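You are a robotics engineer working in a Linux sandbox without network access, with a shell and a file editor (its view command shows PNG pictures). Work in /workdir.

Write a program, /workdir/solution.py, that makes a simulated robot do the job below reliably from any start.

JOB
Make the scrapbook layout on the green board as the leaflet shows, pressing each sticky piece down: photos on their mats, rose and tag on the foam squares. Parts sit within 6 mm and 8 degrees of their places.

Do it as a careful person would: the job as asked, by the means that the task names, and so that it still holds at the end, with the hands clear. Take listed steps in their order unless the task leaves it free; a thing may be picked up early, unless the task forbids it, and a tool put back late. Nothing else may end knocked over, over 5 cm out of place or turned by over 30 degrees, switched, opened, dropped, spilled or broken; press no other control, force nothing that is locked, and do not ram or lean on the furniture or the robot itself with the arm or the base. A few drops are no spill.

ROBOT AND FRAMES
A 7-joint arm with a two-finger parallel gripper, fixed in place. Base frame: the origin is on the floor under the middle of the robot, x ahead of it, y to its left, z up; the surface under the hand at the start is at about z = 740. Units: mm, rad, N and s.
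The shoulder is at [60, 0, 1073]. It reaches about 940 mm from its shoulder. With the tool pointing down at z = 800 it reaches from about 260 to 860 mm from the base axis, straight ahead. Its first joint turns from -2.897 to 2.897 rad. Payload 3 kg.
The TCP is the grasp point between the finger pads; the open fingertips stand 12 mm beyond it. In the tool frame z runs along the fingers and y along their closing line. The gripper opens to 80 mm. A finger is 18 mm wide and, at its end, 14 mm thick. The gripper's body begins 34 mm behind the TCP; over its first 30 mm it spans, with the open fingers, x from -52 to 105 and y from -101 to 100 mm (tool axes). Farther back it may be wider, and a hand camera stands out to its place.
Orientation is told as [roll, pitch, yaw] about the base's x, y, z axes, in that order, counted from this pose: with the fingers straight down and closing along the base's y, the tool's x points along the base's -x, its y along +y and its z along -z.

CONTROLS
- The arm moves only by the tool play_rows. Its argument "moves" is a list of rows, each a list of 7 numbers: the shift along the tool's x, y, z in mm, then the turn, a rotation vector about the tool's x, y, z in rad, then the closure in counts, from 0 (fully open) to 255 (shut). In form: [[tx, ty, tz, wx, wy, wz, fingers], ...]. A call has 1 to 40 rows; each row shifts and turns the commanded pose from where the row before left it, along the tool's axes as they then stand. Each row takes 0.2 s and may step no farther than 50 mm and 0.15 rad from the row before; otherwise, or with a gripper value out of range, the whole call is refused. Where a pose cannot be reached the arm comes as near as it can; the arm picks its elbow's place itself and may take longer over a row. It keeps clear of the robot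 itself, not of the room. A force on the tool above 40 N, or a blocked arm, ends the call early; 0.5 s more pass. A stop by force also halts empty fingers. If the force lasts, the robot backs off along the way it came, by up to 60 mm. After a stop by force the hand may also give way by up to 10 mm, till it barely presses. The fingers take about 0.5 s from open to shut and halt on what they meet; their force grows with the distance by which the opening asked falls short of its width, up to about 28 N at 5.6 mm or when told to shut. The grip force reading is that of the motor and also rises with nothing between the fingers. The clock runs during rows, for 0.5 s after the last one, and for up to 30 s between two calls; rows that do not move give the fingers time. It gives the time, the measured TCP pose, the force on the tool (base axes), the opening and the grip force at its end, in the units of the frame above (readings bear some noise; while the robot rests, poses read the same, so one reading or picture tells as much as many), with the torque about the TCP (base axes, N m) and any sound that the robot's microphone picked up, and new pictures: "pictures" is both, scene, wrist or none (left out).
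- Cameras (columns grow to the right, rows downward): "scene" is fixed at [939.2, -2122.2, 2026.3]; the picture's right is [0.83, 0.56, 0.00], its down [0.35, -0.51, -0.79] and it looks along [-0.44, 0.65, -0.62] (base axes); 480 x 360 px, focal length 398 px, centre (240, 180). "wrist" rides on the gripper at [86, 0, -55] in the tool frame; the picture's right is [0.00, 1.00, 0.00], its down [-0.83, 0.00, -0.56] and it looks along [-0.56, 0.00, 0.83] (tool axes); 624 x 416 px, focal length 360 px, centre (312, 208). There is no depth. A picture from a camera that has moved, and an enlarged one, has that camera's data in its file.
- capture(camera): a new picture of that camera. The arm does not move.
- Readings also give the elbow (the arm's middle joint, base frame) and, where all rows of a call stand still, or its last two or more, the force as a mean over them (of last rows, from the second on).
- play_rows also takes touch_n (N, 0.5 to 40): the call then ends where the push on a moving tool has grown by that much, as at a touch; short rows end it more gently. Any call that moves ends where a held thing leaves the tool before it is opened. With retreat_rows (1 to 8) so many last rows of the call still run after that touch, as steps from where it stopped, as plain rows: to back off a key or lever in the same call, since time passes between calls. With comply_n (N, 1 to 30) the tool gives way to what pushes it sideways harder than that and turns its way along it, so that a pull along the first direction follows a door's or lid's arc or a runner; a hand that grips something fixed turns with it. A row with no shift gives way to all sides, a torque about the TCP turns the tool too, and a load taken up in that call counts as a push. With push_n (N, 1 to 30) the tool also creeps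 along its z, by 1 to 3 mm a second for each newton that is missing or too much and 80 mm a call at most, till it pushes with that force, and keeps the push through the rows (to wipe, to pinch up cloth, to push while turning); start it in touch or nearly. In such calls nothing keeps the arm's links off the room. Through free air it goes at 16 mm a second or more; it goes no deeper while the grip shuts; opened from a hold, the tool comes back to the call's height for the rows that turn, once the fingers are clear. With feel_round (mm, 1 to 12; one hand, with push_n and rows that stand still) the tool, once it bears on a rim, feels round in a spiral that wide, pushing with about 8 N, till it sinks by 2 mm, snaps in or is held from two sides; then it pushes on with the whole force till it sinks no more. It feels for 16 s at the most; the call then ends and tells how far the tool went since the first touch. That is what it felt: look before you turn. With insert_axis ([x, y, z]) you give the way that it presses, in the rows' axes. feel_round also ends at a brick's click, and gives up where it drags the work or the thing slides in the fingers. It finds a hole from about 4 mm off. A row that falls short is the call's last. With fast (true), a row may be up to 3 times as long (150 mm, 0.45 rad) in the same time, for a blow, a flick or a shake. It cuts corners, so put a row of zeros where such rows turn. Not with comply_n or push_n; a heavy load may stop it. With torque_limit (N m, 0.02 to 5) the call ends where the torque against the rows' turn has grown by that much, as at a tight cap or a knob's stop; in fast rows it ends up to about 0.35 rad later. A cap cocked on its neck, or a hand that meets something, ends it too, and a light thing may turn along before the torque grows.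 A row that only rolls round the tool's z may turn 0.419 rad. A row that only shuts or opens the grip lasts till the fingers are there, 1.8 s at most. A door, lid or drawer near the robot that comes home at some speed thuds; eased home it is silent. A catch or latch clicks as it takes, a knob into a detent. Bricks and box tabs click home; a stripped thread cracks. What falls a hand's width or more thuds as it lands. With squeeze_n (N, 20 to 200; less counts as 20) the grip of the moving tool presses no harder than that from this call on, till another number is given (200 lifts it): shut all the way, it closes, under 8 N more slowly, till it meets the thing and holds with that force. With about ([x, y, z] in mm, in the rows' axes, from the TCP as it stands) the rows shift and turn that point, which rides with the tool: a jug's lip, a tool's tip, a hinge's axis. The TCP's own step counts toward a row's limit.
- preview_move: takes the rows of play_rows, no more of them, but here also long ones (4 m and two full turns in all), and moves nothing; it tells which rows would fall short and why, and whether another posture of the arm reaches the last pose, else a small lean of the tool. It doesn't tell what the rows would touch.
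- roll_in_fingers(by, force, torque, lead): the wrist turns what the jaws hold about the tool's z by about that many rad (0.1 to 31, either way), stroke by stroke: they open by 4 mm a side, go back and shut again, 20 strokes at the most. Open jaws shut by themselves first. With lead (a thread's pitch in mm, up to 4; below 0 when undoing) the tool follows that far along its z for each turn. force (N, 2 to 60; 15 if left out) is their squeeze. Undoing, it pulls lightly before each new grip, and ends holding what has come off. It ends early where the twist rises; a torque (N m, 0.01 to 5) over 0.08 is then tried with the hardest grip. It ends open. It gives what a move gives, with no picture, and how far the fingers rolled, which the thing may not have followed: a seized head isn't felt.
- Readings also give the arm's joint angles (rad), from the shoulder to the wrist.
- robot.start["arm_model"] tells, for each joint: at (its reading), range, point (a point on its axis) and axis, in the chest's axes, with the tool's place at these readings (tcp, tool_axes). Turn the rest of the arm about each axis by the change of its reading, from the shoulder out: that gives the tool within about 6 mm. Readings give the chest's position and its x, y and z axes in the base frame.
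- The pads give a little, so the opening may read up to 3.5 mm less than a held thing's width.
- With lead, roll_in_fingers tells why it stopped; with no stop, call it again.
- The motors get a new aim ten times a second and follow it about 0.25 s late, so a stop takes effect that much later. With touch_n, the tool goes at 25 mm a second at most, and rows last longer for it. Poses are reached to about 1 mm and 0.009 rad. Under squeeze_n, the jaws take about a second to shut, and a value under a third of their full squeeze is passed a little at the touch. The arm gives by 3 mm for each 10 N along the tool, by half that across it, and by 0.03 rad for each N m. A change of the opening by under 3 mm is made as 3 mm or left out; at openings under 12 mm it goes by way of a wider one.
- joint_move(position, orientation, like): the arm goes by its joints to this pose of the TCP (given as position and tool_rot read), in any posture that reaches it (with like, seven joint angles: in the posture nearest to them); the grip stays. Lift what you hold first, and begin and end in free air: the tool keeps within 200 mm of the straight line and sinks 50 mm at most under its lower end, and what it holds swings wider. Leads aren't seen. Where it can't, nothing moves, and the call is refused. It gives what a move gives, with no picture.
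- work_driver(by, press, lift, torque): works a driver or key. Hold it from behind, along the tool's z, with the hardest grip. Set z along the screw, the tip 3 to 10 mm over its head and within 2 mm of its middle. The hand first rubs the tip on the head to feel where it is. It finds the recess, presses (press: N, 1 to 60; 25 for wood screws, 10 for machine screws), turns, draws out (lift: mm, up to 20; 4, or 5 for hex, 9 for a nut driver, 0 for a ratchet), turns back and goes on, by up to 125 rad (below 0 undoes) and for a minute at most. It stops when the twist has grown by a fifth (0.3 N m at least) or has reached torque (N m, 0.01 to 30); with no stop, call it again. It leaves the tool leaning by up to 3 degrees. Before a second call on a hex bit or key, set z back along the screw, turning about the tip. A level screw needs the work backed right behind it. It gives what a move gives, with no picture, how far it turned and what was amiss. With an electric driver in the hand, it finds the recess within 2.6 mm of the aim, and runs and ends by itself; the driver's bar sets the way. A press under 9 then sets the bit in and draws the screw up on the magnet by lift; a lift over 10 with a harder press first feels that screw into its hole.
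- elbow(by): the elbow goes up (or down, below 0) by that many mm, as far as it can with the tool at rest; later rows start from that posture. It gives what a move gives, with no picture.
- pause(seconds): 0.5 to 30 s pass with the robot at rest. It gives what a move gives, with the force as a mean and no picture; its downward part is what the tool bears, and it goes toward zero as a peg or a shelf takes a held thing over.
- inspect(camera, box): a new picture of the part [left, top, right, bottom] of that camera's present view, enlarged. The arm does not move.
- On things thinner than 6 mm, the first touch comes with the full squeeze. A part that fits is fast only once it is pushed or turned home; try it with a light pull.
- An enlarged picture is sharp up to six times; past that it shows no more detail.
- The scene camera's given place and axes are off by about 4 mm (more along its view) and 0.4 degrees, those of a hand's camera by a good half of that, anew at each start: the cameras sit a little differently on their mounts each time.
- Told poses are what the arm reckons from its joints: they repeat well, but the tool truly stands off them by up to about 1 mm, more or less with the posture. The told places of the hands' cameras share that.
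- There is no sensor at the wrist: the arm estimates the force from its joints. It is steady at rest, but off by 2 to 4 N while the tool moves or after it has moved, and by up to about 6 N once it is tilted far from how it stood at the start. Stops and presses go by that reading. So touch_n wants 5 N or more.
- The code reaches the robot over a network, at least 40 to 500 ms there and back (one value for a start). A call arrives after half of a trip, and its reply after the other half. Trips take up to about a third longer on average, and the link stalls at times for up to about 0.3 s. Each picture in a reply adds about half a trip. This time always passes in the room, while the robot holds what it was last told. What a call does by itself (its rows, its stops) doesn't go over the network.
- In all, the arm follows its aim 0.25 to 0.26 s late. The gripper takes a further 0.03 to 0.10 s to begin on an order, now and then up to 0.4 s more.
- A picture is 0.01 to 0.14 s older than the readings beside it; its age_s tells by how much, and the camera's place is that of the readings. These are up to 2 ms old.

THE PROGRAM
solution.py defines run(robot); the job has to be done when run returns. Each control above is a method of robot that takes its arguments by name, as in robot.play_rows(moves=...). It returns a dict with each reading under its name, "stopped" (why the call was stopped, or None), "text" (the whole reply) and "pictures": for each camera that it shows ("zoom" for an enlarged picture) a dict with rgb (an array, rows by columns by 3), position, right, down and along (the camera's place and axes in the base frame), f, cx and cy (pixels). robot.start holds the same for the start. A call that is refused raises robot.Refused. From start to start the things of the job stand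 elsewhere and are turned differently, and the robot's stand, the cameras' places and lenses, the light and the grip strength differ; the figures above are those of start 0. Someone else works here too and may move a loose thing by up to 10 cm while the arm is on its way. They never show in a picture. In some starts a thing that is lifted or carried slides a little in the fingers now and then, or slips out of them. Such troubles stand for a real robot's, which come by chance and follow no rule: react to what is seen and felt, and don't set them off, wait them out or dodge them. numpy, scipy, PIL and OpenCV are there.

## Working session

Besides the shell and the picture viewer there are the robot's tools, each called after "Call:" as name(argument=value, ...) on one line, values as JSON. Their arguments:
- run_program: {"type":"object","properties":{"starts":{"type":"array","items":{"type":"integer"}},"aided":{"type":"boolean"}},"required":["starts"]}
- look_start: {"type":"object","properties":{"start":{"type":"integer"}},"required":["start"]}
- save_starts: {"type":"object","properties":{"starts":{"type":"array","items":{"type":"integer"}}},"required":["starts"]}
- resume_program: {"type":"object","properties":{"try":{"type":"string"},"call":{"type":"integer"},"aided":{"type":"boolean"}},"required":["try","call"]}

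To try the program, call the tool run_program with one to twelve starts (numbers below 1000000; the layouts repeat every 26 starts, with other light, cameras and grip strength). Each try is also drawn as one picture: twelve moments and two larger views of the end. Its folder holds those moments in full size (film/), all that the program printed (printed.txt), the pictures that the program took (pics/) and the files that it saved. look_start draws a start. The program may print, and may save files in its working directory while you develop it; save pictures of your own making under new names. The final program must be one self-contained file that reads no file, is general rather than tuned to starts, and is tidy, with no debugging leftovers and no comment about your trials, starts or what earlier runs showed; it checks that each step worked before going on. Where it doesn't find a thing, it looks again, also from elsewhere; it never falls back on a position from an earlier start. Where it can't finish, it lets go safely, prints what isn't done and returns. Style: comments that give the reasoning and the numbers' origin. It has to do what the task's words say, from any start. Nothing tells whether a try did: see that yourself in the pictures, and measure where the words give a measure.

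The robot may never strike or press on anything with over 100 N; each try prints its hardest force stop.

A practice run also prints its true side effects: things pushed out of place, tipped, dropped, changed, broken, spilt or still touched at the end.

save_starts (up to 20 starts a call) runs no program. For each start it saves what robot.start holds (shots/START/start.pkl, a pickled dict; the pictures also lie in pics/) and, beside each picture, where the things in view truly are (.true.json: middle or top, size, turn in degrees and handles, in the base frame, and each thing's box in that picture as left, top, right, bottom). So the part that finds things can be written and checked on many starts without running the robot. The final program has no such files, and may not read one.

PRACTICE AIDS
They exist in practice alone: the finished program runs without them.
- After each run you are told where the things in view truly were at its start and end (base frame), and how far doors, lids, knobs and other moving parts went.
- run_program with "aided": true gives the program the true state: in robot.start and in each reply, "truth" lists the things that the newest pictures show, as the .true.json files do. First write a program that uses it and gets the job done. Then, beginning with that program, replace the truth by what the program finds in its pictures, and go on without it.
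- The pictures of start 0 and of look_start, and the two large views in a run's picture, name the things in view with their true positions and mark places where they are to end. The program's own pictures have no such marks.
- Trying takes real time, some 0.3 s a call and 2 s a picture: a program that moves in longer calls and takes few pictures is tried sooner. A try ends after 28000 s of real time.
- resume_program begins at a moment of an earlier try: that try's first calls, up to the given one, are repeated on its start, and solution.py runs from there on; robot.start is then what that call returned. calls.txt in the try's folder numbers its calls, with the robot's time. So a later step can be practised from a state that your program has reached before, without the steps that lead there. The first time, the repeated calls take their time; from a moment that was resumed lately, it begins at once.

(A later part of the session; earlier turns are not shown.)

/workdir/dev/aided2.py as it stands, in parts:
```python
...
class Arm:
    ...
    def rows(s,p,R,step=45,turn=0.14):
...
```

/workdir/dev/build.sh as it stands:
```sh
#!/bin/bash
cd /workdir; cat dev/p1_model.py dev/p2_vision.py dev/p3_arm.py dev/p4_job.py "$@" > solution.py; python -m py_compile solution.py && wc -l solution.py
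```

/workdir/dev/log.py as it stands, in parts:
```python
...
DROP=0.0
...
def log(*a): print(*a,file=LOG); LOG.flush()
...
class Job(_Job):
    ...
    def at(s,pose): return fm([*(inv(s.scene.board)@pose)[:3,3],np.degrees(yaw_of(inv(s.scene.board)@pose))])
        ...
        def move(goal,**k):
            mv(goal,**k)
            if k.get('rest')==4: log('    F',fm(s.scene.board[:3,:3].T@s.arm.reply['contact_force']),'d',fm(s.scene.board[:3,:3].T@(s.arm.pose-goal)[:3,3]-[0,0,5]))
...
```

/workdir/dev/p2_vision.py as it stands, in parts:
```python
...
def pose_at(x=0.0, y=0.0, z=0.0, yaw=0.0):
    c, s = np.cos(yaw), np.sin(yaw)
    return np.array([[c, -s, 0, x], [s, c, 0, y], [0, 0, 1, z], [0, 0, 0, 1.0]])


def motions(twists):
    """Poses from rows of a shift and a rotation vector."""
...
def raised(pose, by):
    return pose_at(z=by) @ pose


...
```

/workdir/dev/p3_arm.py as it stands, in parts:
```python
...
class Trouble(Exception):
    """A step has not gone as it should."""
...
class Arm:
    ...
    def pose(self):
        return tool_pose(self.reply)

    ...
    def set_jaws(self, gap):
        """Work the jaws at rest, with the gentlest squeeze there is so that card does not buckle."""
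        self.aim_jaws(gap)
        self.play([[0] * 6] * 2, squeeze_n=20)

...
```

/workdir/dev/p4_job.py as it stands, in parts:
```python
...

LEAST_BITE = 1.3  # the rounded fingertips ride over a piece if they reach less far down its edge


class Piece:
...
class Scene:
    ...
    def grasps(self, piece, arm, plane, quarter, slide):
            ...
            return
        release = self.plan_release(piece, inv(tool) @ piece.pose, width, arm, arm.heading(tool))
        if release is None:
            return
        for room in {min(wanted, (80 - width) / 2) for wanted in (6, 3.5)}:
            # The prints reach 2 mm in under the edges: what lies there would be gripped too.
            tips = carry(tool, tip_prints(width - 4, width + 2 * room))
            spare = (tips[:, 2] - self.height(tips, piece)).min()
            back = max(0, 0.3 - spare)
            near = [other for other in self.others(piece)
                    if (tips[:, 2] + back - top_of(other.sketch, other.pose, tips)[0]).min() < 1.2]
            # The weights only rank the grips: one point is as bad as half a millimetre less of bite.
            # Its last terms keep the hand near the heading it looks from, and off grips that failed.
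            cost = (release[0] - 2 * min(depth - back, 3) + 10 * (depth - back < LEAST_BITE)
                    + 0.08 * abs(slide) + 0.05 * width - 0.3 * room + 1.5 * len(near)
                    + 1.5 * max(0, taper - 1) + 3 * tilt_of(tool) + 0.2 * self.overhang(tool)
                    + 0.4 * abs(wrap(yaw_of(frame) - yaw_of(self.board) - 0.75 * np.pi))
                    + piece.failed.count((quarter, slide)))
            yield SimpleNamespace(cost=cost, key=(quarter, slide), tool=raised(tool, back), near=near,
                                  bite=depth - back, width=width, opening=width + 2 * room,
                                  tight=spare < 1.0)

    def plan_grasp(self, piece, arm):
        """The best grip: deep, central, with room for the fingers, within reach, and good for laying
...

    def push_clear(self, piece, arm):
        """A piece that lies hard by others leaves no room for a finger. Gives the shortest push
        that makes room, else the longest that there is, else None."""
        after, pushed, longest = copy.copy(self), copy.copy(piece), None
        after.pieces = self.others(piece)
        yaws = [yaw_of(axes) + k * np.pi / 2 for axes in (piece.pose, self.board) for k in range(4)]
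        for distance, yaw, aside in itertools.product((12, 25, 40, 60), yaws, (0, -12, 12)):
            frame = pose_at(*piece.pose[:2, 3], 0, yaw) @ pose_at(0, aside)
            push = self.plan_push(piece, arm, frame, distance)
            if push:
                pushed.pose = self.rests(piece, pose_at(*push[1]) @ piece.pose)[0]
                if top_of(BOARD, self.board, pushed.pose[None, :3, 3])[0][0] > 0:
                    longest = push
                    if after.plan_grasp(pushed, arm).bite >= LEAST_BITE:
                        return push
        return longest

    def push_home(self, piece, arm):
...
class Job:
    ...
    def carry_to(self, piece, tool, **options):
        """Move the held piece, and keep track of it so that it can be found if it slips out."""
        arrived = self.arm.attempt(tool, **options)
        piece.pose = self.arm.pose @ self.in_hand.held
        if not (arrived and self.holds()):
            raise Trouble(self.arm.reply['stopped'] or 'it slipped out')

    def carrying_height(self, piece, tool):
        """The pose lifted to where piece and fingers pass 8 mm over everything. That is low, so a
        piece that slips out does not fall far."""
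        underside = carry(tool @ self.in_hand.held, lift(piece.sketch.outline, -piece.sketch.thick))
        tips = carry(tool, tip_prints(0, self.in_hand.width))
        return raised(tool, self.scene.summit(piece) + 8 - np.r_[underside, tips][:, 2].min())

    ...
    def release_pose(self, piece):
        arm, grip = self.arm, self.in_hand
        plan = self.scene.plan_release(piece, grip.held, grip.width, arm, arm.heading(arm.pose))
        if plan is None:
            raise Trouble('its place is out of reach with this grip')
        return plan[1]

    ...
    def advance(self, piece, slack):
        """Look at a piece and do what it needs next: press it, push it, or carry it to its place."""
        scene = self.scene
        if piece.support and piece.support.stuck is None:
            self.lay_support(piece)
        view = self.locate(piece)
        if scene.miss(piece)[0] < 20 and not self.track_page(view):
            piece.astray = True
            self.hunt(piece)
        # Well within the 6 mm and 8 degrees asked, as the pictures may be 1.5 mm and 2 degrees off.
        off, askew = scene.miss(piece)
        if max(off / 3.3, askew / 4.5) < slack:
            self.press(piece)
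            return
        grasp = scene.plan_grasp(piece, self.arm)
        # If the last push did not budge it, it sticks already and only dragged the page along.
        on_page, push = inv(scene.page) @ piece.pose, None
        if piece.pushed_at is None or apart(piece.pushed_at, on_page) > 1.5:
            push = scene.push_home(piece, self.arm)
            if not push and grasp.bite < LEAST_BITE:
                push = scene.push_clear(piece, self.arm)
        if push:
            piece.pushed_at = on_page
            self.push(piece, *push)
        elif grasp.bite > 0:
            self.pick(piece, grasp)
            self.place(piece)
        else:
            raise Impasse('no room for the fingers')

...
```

Call:
run_program(starts=[2201,2204,2207,2210,2213,2216,2219,2222], aided=true)

```text
start 2201: the program ran to its end; ended at 744 s after 482 calls; force stops 0; side effects: none; picture: runs/050_start2201/film.png
truly, at the start (base frame, mm): grey photo mat middle [240.0, 778.0, 754.0], turned -45.0 degrees; azalea photo middle [315.0, 704.0, 754.0], turned -45.0 degrees; red photo mat middle [170.0, 700.0, 754.0], turned -45.0 degrees; lake photo middle [103.0, 633.0, 754.0], turned -45.0 degrees; large foam square middle [481.0, 247.0, 755.0], turned -45.0 degrees; journaling tag middle [576.0, 187.0, 754.0], turned -45.0 degrees; leaf sprig middle [566.0, 297.0, 754.0], turned -45.0 degrees; letter p tile middle [728.0, 325.0, 754.0], turned -45.0 degrees; letter a tile middle [633.0, 421.0, 754.0], turned -45.0 degrees; letter r tile middle [665.0, 262.0, 754.0], turned -45.0 degrees; letter k tile middle [681.0, 373.0, 754.0], turned -45.0 degrees; facing page middle [410.0, 481.0, 747.0], turned -45.0 degrees; green project board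 middle [410.0, 481.0, 746.0], turned -45.0 degrees
truly, at the end (base frame, mm): grey photo mat middle [382.0, 448.0, 748.0], turned -45.0 degrees; azalea photo middle [382.0, 447.0, 750.0], turned -44.0 degrees; red photo mat middle [418.0, 357.0, 748.0], turned -45.0 degrees; lake photo middle [418.0, 358.0, 750.0], turned -46.0 degrees; chipboard rose middle [364.0, 507.0, 753.0], turned -46.0 degrees; journaling tag middle [458.0, 397.0, 753.0], turned -45.0 degrees; leaf sprig middle [305.0, 465.0, 748.0], turned -46.0 degrees; letter p tile middle [437.0, 514.0, 749.0], turned -44.0 degrees; letter a tile middle [467.0, 484.0, 749.0], turned -46.0 degrees; letter r tile middle [497.0, 456.0, 749.0], turned -45.0 degrees; letter k tile middle [528.0, 423.0, 749.0], turned -45.0 degrees; facing page middle [410.0, 482.0, 747.0], turned -45.0 degrees; green project board middle [410.0, 481.0, 746.0], turned -45.0 degrees; scrapbook layout leaflet middle [674.0, 662.0, 873.0], turned -47.0 degrees
Setback with the azalea photo: stopped in row 6: the held thing left the tool; the commanded pose is now the measured one.
Setback with the azalea photo: the fingers did not get down beside it.
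Setback with the azalea photo: the fingers did not keep hold of it.
Setback with the letter P: forced.
Setback with the letter R: forced.
Setback with the letter K: forced.
Setback with the left foam square: forced.
Setback with the right foam square: forced.
Setback with the tag: the page is not where it was.
Setback with the rose: forced.
All pieces are pressed down on their places.

start 2204: the program ran to its end; ended at 591 s after 407 calls; force stops 0; side effects: none; picture: runs/050_start2204/film.png
truly, at the start (base frame, mm): grey photo mat middle [134.0, 813.0, 754.0], turned -45.0 degrees; azalea photo middle [209.0, 739.0, 754.0], turned -45.0 degrees; red photo mat middle [64.0, 735.0, 754.0], turned -45.0 degrees; lake photo middle [-4.0, 668.0, 754.0], turned -45.0 degrees; large foam square middle [375.0, 283.0, 755.0], turned -45.0 degrees; journaling tag middle [470.0, 223.0, 754.0], turned -45.0 degrees; leaf sprig middle [460.0, 332.0, 754.0], turned -45.0 degrees; letter p tile middle [622.0, 361.0, 754.0], turned -45.0 degrees; letter a tile middle [527.0, 456.0, 754.0], turned -45.0 degrees; letter r tile middle [559.0, 297.0, 754.0], turned -45.0 degrees; letter k tile middle [575.0, 408.0, 754.0], turned -45.0 degrees; facing page middle [304.0, 516.0, 747.0], turned -45.0 degrees; green project board middle [304.0, 516.0, 746.0], turned -45.0 degrees; scrapbook layout leaflet middle [523.0, 752.0, 873.0], turned -34.0 degrees
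truly, at the end (base frame, mm): grey photo mat middle [276.0, 481.0, 748.0], turned -44.0 degrees; azalea photo middle [276.0, 480.0, 750.0], turned -44.0 degrees; red photo mat middle [315.0, 390.0, 748.0], turned -45.0 degrees; lake photo middle [314.0, 390.0, 750.0], turned -45.0 degrees; chipboard rose middle [258.0, 541.0, 753.0], turned -45.0 degrees; journaling tag middle [353.0, 431.0, 753.0], turned -45.0 degrees; leaf sprig middle [201.0, 498.0, 748.0], turned -45.0 degrees; letter p tile middle [333.0, 549.0, 749.0], turned -45.0 degrees; letter a tile middle [363.0, 520.0, 749.0], turned -46.0 degrees; letter r tile middle [393.0, 489.0, 749.0], turned -45.0 degrees; letter k tile middle [423.0, 457.0, 749.0], turned -45.0 degrees; facing page middle [305.0, 516.0, 747.0], turned -45.0 degrees; green project board middle [304.0, 516.0, 746.0], turned -45.0 degrees; scrapbook layout leaflet middle [523.0, 752.0, 873.0], turned -34.0 degrees
Setback with the red mat: forced.
Setback with the grey mat: no grip within reach.
Setback with the leaf sprig: forced.
Setback with the left foam square: forced.
Setback with the right foam square: forced.
Setback with the rose: forced.
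All pieces are pressed down on their places.

start 2207: the program ran to its end; ended at 711 s after 475 calls; force stops 0; side effects: none; picture: runs/050_start2207/film.png
truly, at the start (base frame, mm): grey photo mat middle [170.0, 778.0, 754.0], turned -45.0 degrees; azalea photo middle [244.0, 704.0, 754.0], turned -45.0 degrees; red photo mat middle [99.0, 700.0, 754.0], turned -45.0 degrees; lake photo middle [32.0, 633.0, 754.0], turned -45.0 degrees; large foam square middle [177.0, 622.0, 755.0], turned -45.0 degrees; chipboard rose middle [110.0, 562.0, 754.0], turned -45.0 degrees; journaling tag middle [506.0, 187.0, 754.0], turned -45.0 degrees; leaf sprig middle [495.0, 297.0, 754.0], turned -45.0 degrees; letter a tile middle [562.0, 421.0, 754.0], turned -45.0 degrees; facing page middle [339.0, 481.0, 747.0], turned -45.0 degrees; green project board middle [339.0, 481.0, 746.0], turned -45.0 degrees
truly, at the end (base frame, mm): grey photo mat middle [310.0, 448.0, 748.0], turned -45.0 degrees; azalea photo middle [310.0, 448.0, 750.0], turned -45.0 degrees; red photo mat middle [346.0, 359.0, 748.0], turned -45.0 degrees; lake photo middle [347.0, 358.0, 750.0], turned -45.0 degrees; chipboard rose middle [291.0, 509.0, 753.0], turned -46.0 degrees; journaling tag middle [387.0, 398.0, 753.0], turned -44.0 degrees; leaf sprig middle [234.0, 466.0, 748.0], turned -46.0 degrees; letter p tile middle [366.0, 517.0, 749.0], turned -45.0 degrees; letter a tile middle [397.0, 485.0, 749.0], turned -45.0 degrees; letter r tile middle [425.0, 455.0, 749.0], turned -45.0 degrees; letter k tile middle [457.0, 425.0, 749.0], turned -44.0 degrees; facing page middle [339.0, 483.0, 747.0], turned -45.0 degrees; green project board middle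 [339.0, 481.0, 746.0], turned -45.0 degrees; scrapbook layout leaflet middle [554.0, 703.0, 873.0], turned -38.0 degrees
Setback with the red mat: forced.
Setback with the grey mat: the page is not where it was.
Setback with the grey mat: forced.
Setback with the lake photo: forced.
Setback with the azalea photo: forced.
Setback with the letter R: forced.
Setback with the letter K: forced.
Setback with the left foam square: forced.
Setback with the rose: stopped in row 5: the held thing left the tool; the commanded pose is now the measured one.
Setback with the rose: stopped in row 6: the held thing left the tool; the commanded pose is now the measured one.
All pieces are pressed down on their places.

start 2210: the program ran to its end; ended at 964 s after 535 calls; force stops 0; side effects: none; picture: runs/050_start2210/film.png
truly, at the start (base frame, mm): grey photo mat middle [170.0, 707.0, 754.0], turned -45.0 degrees; azalea photo middle [244.0, 633.0, 754.0], turned -45.0 degrees; red photo mat middle [99.0, 629.0, 754.0], turned -45.0 degrees; lake photo middle [32.0, 562.0, 754.0], turned -45.0 degrees; large foam square middle [177.0, 552.0, 755.0], turned -45.0 degrees; large foam square middle [410.0, 177.0, 755.0], turned -45.0 degrees; chipboard rose middle [110.0, 491.0, 754.0], turned -45.0 degrees; journaling tag middle [506.0, 117.0, 754.0], turned -45.0 degrees; leaf sprig middle [495.0, 226.0, 754.0], turned -45.0 degrees; letter p tile middle [658.0, 255.0, 754.0], turned -45.0 degrees; letter a tile middle [562.0, 350.0, 754.0], turned -45.0 degrees; letter r tile middle [594.0, 191.0, 754.0], turned -45.0 degrees; letter k tile middle [610.0, 302.0, 754.0], turned -45.0 degrees; facing page middle [339.0, 410.0, 747.0], turned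 -45.0 degrees; green project board middle [339.0, 410.0, 746.0], turned -45.0 degrees
truly, at the end (base frame, mm): grey photo mat middle [314.0, 373.0, 748.0], turned -45.0 degrees; azalea photo middle [313.0, 373.0, 750.0], turned -44.0 degrees; red photo mat middle [350.0, 284.0, 748.0], turned -44.0 degrees; lake photo middle [350.0, 284.0, 750.0], turned -45.0 degrees; chipboard rose middle [293.0, 432.0, 753.0], turned -44.0 degrees; journaling tag middle [388.0, 323.0, 753.0], turned -44.0 degrees; leaf sprig middle [235.0, 392.0, 748.0], turned -45.0 degrees; letter p tile middle [367.0, 443.0, 749.0], turned -45.0 degrees; letter a tile middle [396.0, 412.0, 749.0], turned -45.0 degrees; letter r tile middle [428.0, 382.0, 749.0], turned -44.0 degrees; letter k tile middle [459.0, 351.0, 749.0], turned -45.0 degrees; facing page middle [340.0, 409.0, 747.0], turned -45.0 degrees; green project board middle [340.0, 410.0, 746.0], turned -45.0 degrees; scrapbook layout leaflet middle [567.0, 632.0, 873.0], turned -51.0 degrees
Setback with the red mat: forced.
Setback with the grey mat: forced.
Setback with the grey mat: the fingers did not keep hold of it.
Setback with the azalea photo: the page is not where it was.
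Setback with the azalea photo: forced.
Setback with the azalea photo: the fingers did not keep hold of it.
Setback with the leaf sprig: forced.
Setback with the letter A: forced.
Setback with the letter R: forced.
All pieces are pressed down on their places.

start 2213: the program ran to its end; ended at 662 s after 456 calls; force stops 0; side effects: none; picture: runs/050_start2213/film.png
truly, at the start (base frame, mm): grey photo mat middle [570.0, 480.0, 754.0], turned -90.0 degrees; azalea photo middle [570.0, 375.0, 754.0], turned -90.0 degrees; red photo mat middle [465.0, 475.0, 754.0], turned -90.0 degrees; lake photo middle [370.0, 475.0, 754.0], turned -90.0 degrees; large foam square middle [465.0, 365.0, 755.0], turned -90.0 degrees; large foam square middle [365.0, -65.0, 755.0], turned -90.0 degrees; chipboard rose middle [375.0, 370.0, 754.0], turned -90.0 degrees; journaling tag middle [390.0, -175.0, 754.0], turned -90.0 degrees; leaf sprig middle [460.0, -90.0, 754.0], turned -90.0 degrees; letter a tile middle [595.0, -50.0, 754.0], turned -90.0 degrees; letter k tile middle [595.0, -118.0, 754.0], turned -90.0 degrees
truly, at the end (base frame, mm): grey photo mat middle [436.0, 146.0, 748.0], turned -90.0 degrees; azalea photo middle [436.0, 144.0, 750.0], turned -90.0 degrees; red photo mat middle [399.0, 57.0, 748.0], turned -90.0 degrees; lake photo middle [398.0, 57.0, 750.0], turned -90.0 degrees; chipboard rose middle [465.0, 201.0, 753.0], turned -90.0 degrees; journaling tag middle [457.0, 56.0, 753.0], turned -90.0 degrees; leaf sprig middle [394.0, 212.0, 748.0], turned -91.0 degrees; letter p tile middle [524.0, 155.0, 749.0], turned -90.0 degrees; letter a tile middle [522.0, 113.0, 749.0], turned -89.0 degrees; letter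 r tile middle [522.0, 69.0, 749.0], turned -90.0 degrees; letter k tile middle [524.0, 26.0, 749.0], turned -89.0 degrees; facing page middle [481.0, 151.0, 747.0], turned -90.0 degrees; green project board middle [480.0, 150.0, 746.0], turned -90.0 degrees; scrapbook layout leaflet middle [803.0, 238.0, 873.0], turned -85.0 degrees
Setback with the grey mat: forced.
Setback with the lake photo: the fingers did not get down beside it.
Setback with the azalea photo: forced.
Setback with the leaf sprig: forced.
Setback with the letter A: forced.
Setback with the letter R: forced.
Setback with the left foam square: forced.
Setback with the right foam square: forced.
All pieces are pressed down on their places.

start 2216: the program ran to its end; ended at 705 s after 489 calls; force stops 0; side effects: none; picture: runs/050_start2216/film.png
truly, at the start (base frame, mm): grey photo mat middle [134.0, 813.0, 754.0], turned -45.0 degrees; azalea photo middle [209.0, 739.0, 754.0], turned -45.0 degrees; red photo mat middle [64.0, 735.0, 754.0], turned -45.0 degrees; large foam square middle [375.0, 283.0, 755.0], turned -45.0 degrees; journaling tag middle [470.0, 223.0, 754.0], turned -45.0 degrees; leaf sprig middle [460.0, 332.0, 754.0], turned -45.0 degrees; letter p tile middle [622.0, 361.0, 754.0], turned -45.0 degrees; letter a tile middle [527.0, 456.0, 754.0], turned -45.0 degrees; letter r tile middle [559.0, 297.0, 754.0], turned -45.0 degrees; letter k tile middle [575.0, 408.0, 754.0], turned -45.0 degrees; facing page middle [304.0, 516.0, 747.0], turned -45.0 degrees; green project board middle [304.0, 516.0, 746.0], turned -45.0 degrees; scrapbook layout leaflet middle [551.0, 741.0, 873.0], turned -40.0 degrees
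truly, at the end (base frame, mm): grey photo mat middle [276.0, 482.0, 748.0], turned -45.0 degrees; azalea photo middle [274.0, 484.0, 750.0], turned -45.0 degrees; red photo mat middle [315.0, 393.0, 748.0], turned -45.0 degrees; lake photo middle [315.0, 393.0, 750.0], turned -46.0 degrees; chipboard rose middle [257.0, 543.0, 753.0], turned -45.0 degrees; journaling tag middle [351.0, 433.0, 753.0], turned -45.0 degrees; leaf sprig middle [200.0, 501.0, 748.0], turned -46.0 degrees; letter p tile middle [332.0, 551.0, 749.0], turned -45.0 degrees; letter a tile middle [362.0, 521.0, 749.0], turned -44.0 degrees; letter r tile middle [392.0, 490.0, 749.0], turned -44.0 degrees; letter k tile middle [423.0, 459.0, 749.0], turned -45.0 degrees; facing page middle [305.0, 518.0, 747.0], turned -45.0 degrees; green project board middle [304.0, 516.0, 746.0], turned -45.0 degrees; scrapbook layout leaflet middle [551.0, 741.0, 873.0], turned -40.0 degrees
Setback with the red mat: forced.
Setback with the lake photo: forced.
Setback with the azalea photo: forced.
Setback with the leaf sprig: forced.
Setback with the letter P: forced.
Setback with the left foam square: forced.
Setback with the right foam square: forced.
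Setback with the tag: forced.
All pieces are pressed down on their places.

start 2219: the program ran to its end; ended at 764 s after 467 calls; force stops 0; side effects: none; picture: runs/050_start2219/film.png
truly, at the start (base frame, mm): grey photo mat middle [276.0, 742.0, 754.0], turned -45.0 degrees; azalea photo middle [350.0, 668.0, 754.0], turned -45.0 degrees; red photo mat middle [205.0, 665.0, 754.0], turned -45.0 degrees; lake photo middle [138.0, 598.0, 754.0], turned -45.0 degrees; large foam square middle [283.0, 587.0, 755.0], turned -45.0 degrees; large foam square middle [516.0, 212.0, 755.0], turned -45.0 degrees; journaling tag middle [612.0, 152.0, 754.0], turned -45.0 degrees; leaf sprig middle [601.0, 262.0, 754.0], turned -45.0 degrees; letter p tile middle [764.0, 290.0, 754.0], turned -45.0 degrees; letter a tile middle [668.0, 385.0, 754.0], turned -45.0 degrees; letter r tile middle [700.0, 226.0, 754.0], turned -45.0 degrees; letter k tile middle [716.0, 337.0, 754.0], turned -45.0 degrees; facing page middle [445.0, 445.0, 747.0], turned -45.0 degrees; green project board middle [445.0, 445.0, 746.0], turned -45.0 degrees; scrapbook layout leaflet middle [621.0, 717.0, 873.0], turned -45.0 degrees
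truly, at the end (base frame, mm): grey photo mat middle [418.0, 410.0, 748.0], turned -45.0 degrees; azalea photo middle [418.0, 410.0, 750.0], turned -45.0 degrees; red photo mat middle [453.0, 321.0, 748.0], turned -46.0 degrees; lake photo middle [454.0, 321.0, 750.0], turned -45.0 degrees; chipboard rose middle [401.0, 470.0, 753.0], turned -45.0 degrees; journaling tag middle [492.0, 362.0, 753.0], turned -45.0 degrees; leaf sprig middle [342.0, 429.0, 748.0], turned -46.0 degrees; letter p tile middle [474.0, 478.0, 749.0], turned -45.0 degrees; letter a tile middle [504.0, 448.0, 749.0], turned -45.0 degrees; letter r tile middle [533.0, 418.0, 749.0], turned -46.0 degrees; letter k tile middle [564.0, 388.0, 749.0], turned -45.0 degrees; facing page middle [446.0, 446.0, 747.0], turned -45.0 degrees; green project board middle [446.0, 446.0, 746.0], turned -45.0 degrees; scrapbook layout leaflet middle [621.0, 717.0, 873.0], turned -45.0 degrees
Setback with the lake photo: forced.
Setback with the leaf sprig: forced.
Setback with the letter P: forced.
Setback with the letter A: forced.
Setback with the letter R: stopped in row 12: the held thing left the tool; the commanded pose is now the measured one.
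Setback with the letter R: forced.
Setback with the left foam square: forced.
Setback with the rose: forced.
All pieces are pressed down on their places.

start 2222: the program ran to its end; ended at 1282 s after 779 calls; force stops 0; side effects: none; picture: runs/050_start2222/film.png
truly, at the start (base frame, mm): grey photo mat middle [570.0, 430.0, 754.0], turned -90.0 degrees; azalea photo middle [570.0, 325.0, 754.0], turned -90.0 degrees; red photo mat middle [465.0, 425.0, 754.0], turned -90.0 degrees; lake photo middle [370.0, 425.0, 754.0], turned -90.0 degrees; large foam square middle [465.0, 315.0, 755.0], turned -90.0 degrees; large foam square middle [365.0, -115.0, 755.0], turned -90.0 degrees; chipboard rose middle [375.0, 320.0, 754.0], turned -90.0 degrees; journaling tag middle [390.0, -225.0, 754.0], turned -90.0 degrees; leaf sprig middle [460.0, -140.0, 754.0], turned -90.0 degrees; letter a tile middle [595.0, -100.0, 754.0], turned -90.0 degrees; letter k tile middle [595.0, -168.0, 754.0], turned -90.0 degrees
truly, at the end (base frame, mm): grey photo mat middle [427.0, 120.0, 748.0], turned -114.0 degrees; azalea photo middle [419.0, 120.0, 750.0], turned -99.0 degrees; red photo mat middle [368.0, 36.0, 748.0], turned -99.0 degrees; lake photo middle [368.0, 37.0, 750.0], turned -99.0 degrees; chipboard rose middle [457.0, 169.0, 753.0], turned -99.0 degrees; journaling tag middle [424.0, 29.0, 754.0], turned -100.0 degrees; leaf sprig middle [389.0, 192.0, 748.0], turned -100.0 degrees; letter p tile middle [507.0, 113.0, 749.0], turned -100.0 degrees; letter a tile middle [500.0, 72.0, 749.0], turned -100.0 degrees; letter r tile middle [494.0, 30.0, 749.0], turned -100.0 degrees; letter k tile middle [485.0, -13.0,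 749.0], turned -100.0 degrees; facing page middle [465.0, 117.0, 747.0], turned -99.0 degrees; green project board middle [480.0, 100.0, 746.0], turned -90.0 degrees; scrapbook layout leaflet middle [773.0, 211.0, 873.0], turned -95.0 degrees
Setback with the red mat: forced.
Setback with the grey mat: forced.
Setback with the leaf sprig: forced.
Setback with the leaf sprig: the piece under it came along.
Setback with the leaf sprig: the fingers did not keep hold of it.
Setback with the leaf sprig: the fingers did not get down beside it.
Setback with the leaf sprig: the fingers did not keep hold of it.
Setback with the leaf sprig: the press read 18 N at +1.3 mm from its top.
Setback with the azalea photo: the press read 20 N at +1.3 mm from its top.
Setback with the azalea photo: the press read 20 N at +1.4 mm from its top.
Setback with the azalea photo: the press read 19 N at +1.3 mm from its top.
Setback with the azalea photo: the press read 20 N at +1.5 mm from its top.
Setback with the azalea photo: the press read 18 N at +1.3 mm from its top.
Setback with the azalea photo: the press read 21 N at +1.5 mm from its top.
Setback with the azalea photo: the press read 15 N at +1.5 mm from its top.
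Setback with the azalea photo: the press read 20 N at +1.3 mm from its top.
Setback with the azalea photo: the press read 23 N at +1.1 mm from its top.
Setback with the letter K: stopped in row 7: the force on the tool changed by as much as was asked; the commanded pose now lies on the row's line, as far along as the tool got.
Setback with the right foam square: forced.
Setback with the right foam square: the fingers did not get down beside it.
Not done: grey mat (not seen on its place in the last look)
```

```bash
cd /workdir; grep -E 'UPSET|REFOUND|^cal' runs/050_start2222/log.txt; awk '/^leaf sprig/{f=1} f' runs/050_start2222/log.txt | grep -v -E 'HUNT' | cut -c1-135 | head -60
```

```text
cal z 747.6 [0.7 -1.2 1.6] err [-0.2 -0.0 -0.2] yaw -0.3 tilt 0/0
  REFOUND board err [0.0 0.0 0.0 0.0]
  UPSET fake board move lay [-37.3 -60.8 -3.9]
  REFOUND board err [12.2 19.7 0.0 8.5]
leaf sprig
  see leaf sprig True q 0.81 c 0.74 e 0.89 s 1.00 [239.6 -18.4 9.0 0.3] err [-0.7 0.4 0.1] yaw 0.0 tilt 0/0 v [41]
  pick (0, 0) bite 4.0+0.0 w 43.7 open 55.7 tight False lean 0.00 [] t 225.3
  FORCED DROP at [25.4 -64.6 26.7 -4.0]
  TROUBLE place forced gap 0.0 [74.0 -75.5 26.7 -4.0]
    page True e 0.83 s 0.58 [0.0 0.5 1.5 0.0] err [-0.2 0.5 -0.2] yaw -0.3 tilt 0/0
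    page True e 0.84 s 0.39 [0.3 0.7 1.5 -0.1] err [0.1 0.7 -0.2] yaw -0.4 tilt 0/0
  see leaf sprig False q 0.25 c 0.20 e 0.32 s 2.00 [67.9 -75.0 7.5 -11.3] err [42.4 -11.2 0.6] yaw -7.6 tilt 0/0 v [45, 46]
    page True e 0.86 s 0.38 [0.2 0.5 1.5 -0.1] err [-0.0 0.5 -0.2] yaw -0.4 tilt 0/0
  see leaf sprig True q 0.80 c 0.77 e 0.83 s 2.00 [25.0 -63.9 7.5 -3.7] err [-0.6 -0.1 0.6] yaw 0.0 tilt 0/0 v [50, 51]
  pick (1, 0) bite 1.7+0.0 w 68.3 open 80.0 tight True lean 0.00 ['azalea photo'] t 264.5
    ALONG True [('azalea photo', 'err [-0.6 0.0 -19.4] yaw -1.1 tilt 0/0')] v 53
  TROUBLE pick the piece under it came along gap 67.6 dz 1.5
    page True e 0.83 s 0.58 [0.2 0.5 1.5 0.0] err [-0.1 0.5 -0.2] yaw -0.3 tilt 0/0
    page True e 0.88 s 0.38 [0.5 0.3 1.5 -0.1] err [0.3 0.3 -0.2] yaw -0.4 tilt 0/0
  see leaf sprig True q 0.79 c 0.76 e 0.81 s 2.00 [24.7 -64.7 7.5 -3.4] err [-0.9 0.1 0.6] yaw 0.3 tilt 0/0 v [57, 58]
  pick (1, -4) bite 1.7+-0.3 w 68.3 open 80.0 tight True lean 0.00 ['azalea photo'] t 291.6
  TROUBLE pick the fingers did not keep hold of it gap 0.0 dz 14.4
    page False e 0.10 s 0.57 [0.5 0.3 1.5 -0.1] err [21.2 10.4 -0.2] yaw 7.6 tilt 0/0
page [471.2 120.6 746.2] -98.1 tint [ 0.11 -0.03  0.03] t 314.3
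    page True e 0.81 s 0.57 [-21.1 -9.8 1.5 -7.9] err [-0.4 0.3 -0.2] yaw -0.2 tilt 0/0
  REFOUND board err [0.0 0.0 0.0 0.0]
    page True e 0.84 s 0.42 [-21.0 -9.8 1.5 -8.0] err [-0.3 0.3 -0.2] yaw -0.3 tilt 0/0
  see leaf sprig False q 0.40 c 0.33 e 0.47 s 2.00 [12.4 -56.7 6.9 6.0] err [17.6 21.3 0.0] yaw 77.7 tilt 3/2 v [68, 69]
    page True e 0.86 s 0.36 [-20.8 -10.2 1.5 -8.0] err [-0.1 -0.1 -0.2] yaw -0.3 tilt 0/0
  see leaf sprig True q 0.78 c 0.74 e 0.83 s 2.00 [-5.8 -77.3 7.5 -71.8] err [-0.5 0.7 0.6] yaw -0.1 tilt 0/2 v [73, 74]
  pick (2, 0) bite 1.7+-0.0 w 43.7 open 55.7 tight True lean 0.00 ['azalea photo'] t 345.3
  TROUBLE pick the fingers did not get down beside it gap 55.6 dz 0.4
    page True e 0.82 s 0.58 [-21.6 -9.8 1.5 -8.0] err [0.1 0.3 -0.2] yaw -0.3 tilt 0/0
    page True e 0.85 s 0.36 [-21.2 -9.9 1.5 -8.0] err [0.5 0.2 -0.2] yaw -0.3 tilt 0/0
  see leaf sprig True q 0.78 c 0.75 e 0.81 s 2.00 [-6.4 -77.1 7.5 -71.9] err [-0.0 -0.1 0.6] yaw -0.2 tilt 0/2 v [78, 79]
  pick (2, 4) bite 1.7+-0.3 w 43.8 open 55.8 tight True lean 0.00 ['azalea photo'] t 366.6
  TROUBLE pick the fingers did not keep hold of it gap 0.0 dz 15.2
    page True e 0.83 s 0.58 [-14.7 -25.5 1.5 -8.6] err [-0.1 -0.4 -0.2] yaw 0.1 tilt 0/0
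    page True e 0.82 s 0.40 [-14.6 -25.5 1.5 -8.7] err [0.0 -0.4 -0.2] yaw 0.1 tilt 0/0
  see leaf sprig True q 0.82 c 0.79 e 0.85 s 2.00 [0.3 -94.9 7.5 -68.2] err [-0.4 0.0 0.6] yaw -0.5 tilt 0/1 v [83, 84]
  pick (0, 0) bite 1.7+-0.1 w 43.7 open 55.7 tight True lean 0.00 ['azalea photo'] t 391.1
    ALONG False [('azalea photo', 'err [-27.2 -2.3 -19.4] yaw 54.3 tilt 0/1')] v 86
    grip e 0.80 gap 43.6 slid [-0.6 -0.6 0.0 0.4 0.0] err [-1.4 -0.5 0.2] yaw 0.4 tilt 0/1 v 88
    page True e 0.88 s 0.14 [-14.7 -25.9 1.5 -8.6] err [-0.0 0.2 -0.2] yaw 0.1 tilt 0/0
  see leaf sprig True q 0.77 c 0.76 e 0.79 s 1.00 [-88.7 -98.6 3.5 -8.8] err [-0.5 1.8 -1.4] yaw -0.1 tilt 0/0 v [90]
    page True e 0.80 s 0.31 [-13.9 -26.0 1.5 -8.6] err [0.7 0.1 -0.2] yaw 0.1 tilt 0/0
  press miss [3.1 0.2] t 415.9
    F [0.9 0.8 18.2] d [-0.7 1.1 1.3]
  TROUBLE press the press read 18 N at +1.3 mm from its top
    page True e 0.83 s 0.56 [-14.6 -25.6 1.5 -8.5] err [-0.0 0.5 -0.2] yaw 0.2 tilt 0/0
    page True e 0.94 s 0.18 [-14.4 -26.6 1.5 -8.6] err [0.2 -0.6 -0.2] yaw 0.1 tilt 0/0
  see leaf sprig True q 0.80 c 0.77 e 0.83 s 2.00 [-89.2 -100.5 5.2 -8.8] err [-1.0 -0.0 0.3] yaw -0.1 tilt 1/0 v [94, 95]
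    page True e 0.94 s 0.18 [-14.4 -26.7 1.5 -8.7] err [0.2 -0.6 -0.2] yaw 0.1 tilt 0/0
  press miss [2.7 0.1] t 434.8
    F [1.2 -1.5 16.5] d [-0.6 0.5 -0.4]
azalea photo
  see azalea photo False q 0.20 c 0.17 e 0.24 s 1.00 [-11.0 -74.2 5.5 -8.5] err [96.3 4.4 2.6] yaw -4.8 tilt 0/0 v [97]
    page True e 0.82 s 0.57 [-14.6 -25.5 1.5 -8.6] err [-0.0 0.6 -0.2] yaw 0.1 tilt 0/0
    page True e 0.86 s 0.37 [-14.6 -25.8 1.5 -8.6] err [0.0 0.3 -0.2] yaw 0.1 tilt 0/0
  see azalea photo False q 0.23 c 0.22 e 0.25 s 2.00 [-15.0 -68.8 5.5 -23.6] err [92.3 9.8 2.6] yaw -19.9 tilt 0/0 v [101, 102]
    page True e 0.93 s 0.16 [-14.7 -26.6 1.5 -8.7] err [-0.1 -0.6 -0.2] yaw -0.0 tilt 0/0
  see azalea photo False q 0.50 c 0.50 e 0.49 s 2.00 [-107.6 -78.8 7.0 -4.6] err [-0.1 -0.3 4.1] yaw -0.9 tilt 8/0 v [106, 107]
    page True e 0.93 s 0.16 [-14.7 -26.9 1.5 -8.6] err [-0.0 -0.8 -0.2] yaw 0.1 tilt 0/0
  see azalea photo False q 0.50 c 0.50 e 0.49 s 2.00 [-107.6 -79.3 7.0 -4.8] err [-0.1 -0.8 4.1] yaw -1.1 tilt 8/0 v [112, 113]
```

```bash
cd /workdir && python - <<'EOF'
# every tight grip made over / beside an already pressed piece, and how it went
import glob,re,collections
C=collections.Counter(); rows=[]
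for f in sorted(glob.glob('runs/0[3-5]*/log.txt')):
    run=int(f[5:8])
    if run not in (31,44,45,47,48,50): continue
    L=open(f).read().split('\n'); name=None; z=None; prevfail=False
    for i,l in enumerate(L):
        m=re.match(r'  see (.*?) True.*?\[(\S+) (\S+) (\S+) (\S+)\]',l)
        if m: name,z,xy=m[1],float(m[4]),(m[2],m[3])
        m=re.match(r'  pick (\(.*?\)) bite (\S+?)\+(\S+) w .*? tight (\w+) lean (\S+) (\[.*\])',l)
        if m and m[4]=='True':
            res='ok'
            for k in L[i+1:i+3]:
                if 'TROUBLE pick' in k: res=k.split('pick ')[1][:30]
            kind='near' if m[6]!='[]' else 'page'
            b=float(m[2]); C[kind,'bite<2.2' if b<2.2 else 'deep',res]+=1
            if kind=='near' and b<2.2: rows.append((f[5:-8],name,z,m[2],m[3],m[6],res))
for k,v in sorted(C.items()): print(k,v)
for r in rows:
    if not r[0].startswith('031'): print(*r)
EOF
```

```text
('near', 'bite<2.2', 'ok') 10
('near', 'bite<2.2', 'the fingers did not get down b') 3
('near', 'bite<2.2', 'the fingers did not keep hold ') 10
('near', 'bite<2.2', 'the piece under it came along ') 2
('near', 'deep', 'ok') 8
('near', 'deep', 'the fingers did not keep hold ') 2
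('page', 'bite<2.2', 'ok') 46
('page', 'bite<2.2', 'the fingers did not get down b') 2
('page', 'bite<2.2', 'the fingers did not keep hold ') 3
('page', 'deep', 'ok') 127
('page', 'deep', 'stopped in row 4: the force on') 1
('page', 'deep', 'stopped in row 7: the force on') 1
('page', 'deep', 'the fingers did not get down b') 6
('page', 'deep', 'the fingers did not keep hold ') 5
044_start801 lake photo 5.5 1.7 0.0 ['red mat'] the fingers did not keep hold 
044_start807 lake photo 5.5 1.7 0.0 ['red mat'] ok
044_start807 rose 8.5 1.7 0.0 ['left foam square'] ok
044_start810 leaf sprig 7.0 1.8 0.0 ['lake photo', 'azalea photo'] ok
044_start813 leaf sprig 7.2 1.7 0.0 ['azalea photo'] ok
044_start822 lake photo 5.5 1.7 0.0 ['grey mat'] the fingers did not keep hold 
044_start822 lake photo 5.5 1.7 0.2 ['grey mat'] ok
048_start2126 rose 7.5 1.7 0.0 ['azalea photo'] the fingers did not get down b
048_start2126 rose 7.5 1.7 -0.3 ['azalea photo'] the fingers did not keep hold 
048_start2126 rose 7.5 1.7 -0.0 ['azalea photo'] the piece under it came along 
048_start2126 rose 7.5 1.7 -0.3 ['azalea photo'] the fingers did not keep hold 
048_start2126 rose 8.5 1.7 -0.1 ['left foam square'] ok
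050_start2210 azalea photo 5.5 1.7 0.2 ['grey mat'] ok
050_start2222 leaf sprig 7.5 1.7 0.0 ['azalea photo'] the piece under it came along 
050_start2222 leaf sprig 7.5 1.7 -0.3 ['azalea photo'] the fingers did not keep hold 
050_start2222 leaf sprig 7.5 1.7 -0.0 ['azalea photo'] the fingers did not get down b
050_start2222 leaf sprig 7.5 1.7 -0.3 ['azalea photo'] the fingers did not keep hold 
050_start2222 leaf sprig 7.5 1.7 -0.1 ['azalea photo'] ok
050_start2222 leaf sprig 7.5 1.7 -0.1 ['lake photo', 'azalea photo'] ok
```

```bash
cd /workdir && cp dev/p4_job.py dev/old_p4_050.py && python - <<'EOF'
def sub(path, old, new):
    s = open(path).read()
    assert s.count(old) == 1, (path, old, s.count(old))
    open(path, 'w').write(s.replace(old, new))
p4='dev/p4_job.py'
sub(p4, '''LEAST_BITE = 1.3  # the rounded fingertips ride over a piece if they reach less far down its edge
''', '''LEAST_BITE = 1.3  # the rounded fingertips ride over a piece if they reach less far down its edge
FIRM_BITE = 2.2  # past a thin piece's underside; with less, they may drag a piece that lies below
''')
sub(p4, '''            back = max(0, 0.3 - spare)
''', '''            back = max(0, 0.3 - spare)
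            bite = depth - back
''')
sub(p4, '''            cost = (release[0] - 2 * min(depth - back, 3) + 10 * (depth - back < LEAST_BITE)
''', '''            cost = (release[0] - 2 * min(bite, 3) + 10 * (bite < LEAST_BITE)
''')
sub(p4, '''                                  bite=depth - back, width=width, opening=width + 2 * room,
                                  tight=spare < 1.0)
''', '''                                  bite=bite, width=width, opening=width + 2 * room, tight=spare < 1.0,
                                  sound=bite >= (FIRM_BITE if near else LEAST_BITE))
''')
sub(p4, '''    def push_clear(self, piece, arm):
        """A piece that lies hard by others leaves no room for a finger. Gives the shortest push
        that makes room, else the longest that there is, else None."""
''', '''    def push_clear(self, piece, arm, stranded):
        """A piece that lies on others, or hard by them, offers no sound grip. Gives the shortest push
        that makes room for one. If there is none, a `stranded` piece gets the longest there is."""
''')
sub(p4, '''                    if after.plan_grasp(pushed, arm).bite >= LEAST_BITE:
                        return push
        return longest
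''', '''                    if after.plan_grasp(pushed, arm).sound:
                        return push
        return longest if stranded else None
''')
sub(p4, '''            if not push and grasp.bite < LEAST_BITE:
                push = scene.push_clear(piece, self.arm)
''', '''            if not push and not grasp.sound:
                push = scene.push_clear(piece, self.arm, stranded=grasp.bite < LEAST_BITE)
''')
EOF
cat > dev/x9.py <<'EOF'

_J3=Job
class Job(_J3):
    def place(s,piece):
        on={'lake photo':['grey mat'],'leaf sprig':['lake photo','azalea photo'],'tag':['lake photo','azalea photo'],'rose':['azalea photo']}.get(piece.name)
        if on and not getattr(piece,'drops',0):
            piece.drops=1; o=next(p for p in s.scene.pieces if p.name==s.rng.choice(on)) if len(on)==1 else {p.name:p for p in s.scene.pieces}[on[s.rng.integers(2)]]
            g=s.carrying_height(piece,s.release_pose(piece)); g[:2,3]+=o.pose[:2,3]-(g@s.in_hand.held)[:2,3]+s.rng.normal(size=2)*7
            g=g@motions([0,0,0,0,s.rng.normal()*0.05,s.rng.normal()*0.1])[0]
            s.carry_to(piece,g,step=25); s.arm.set_jaws(s.in_hand.width+8); log('  FORCED DROP on',o.name,s.at(piece.pose))
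            s.arm.move(raised(s.arm.pose,15)); s.arm.set_jaws(0); piece.pose=pose_at(*s.rng.normal(size=2)*8)@piece.pose; raise Trouble('f')
        _J3.place(s,piece)
EOF
dev/build.sh dev/log.py dev/x9.py
```

```text
1490 solution.py
```

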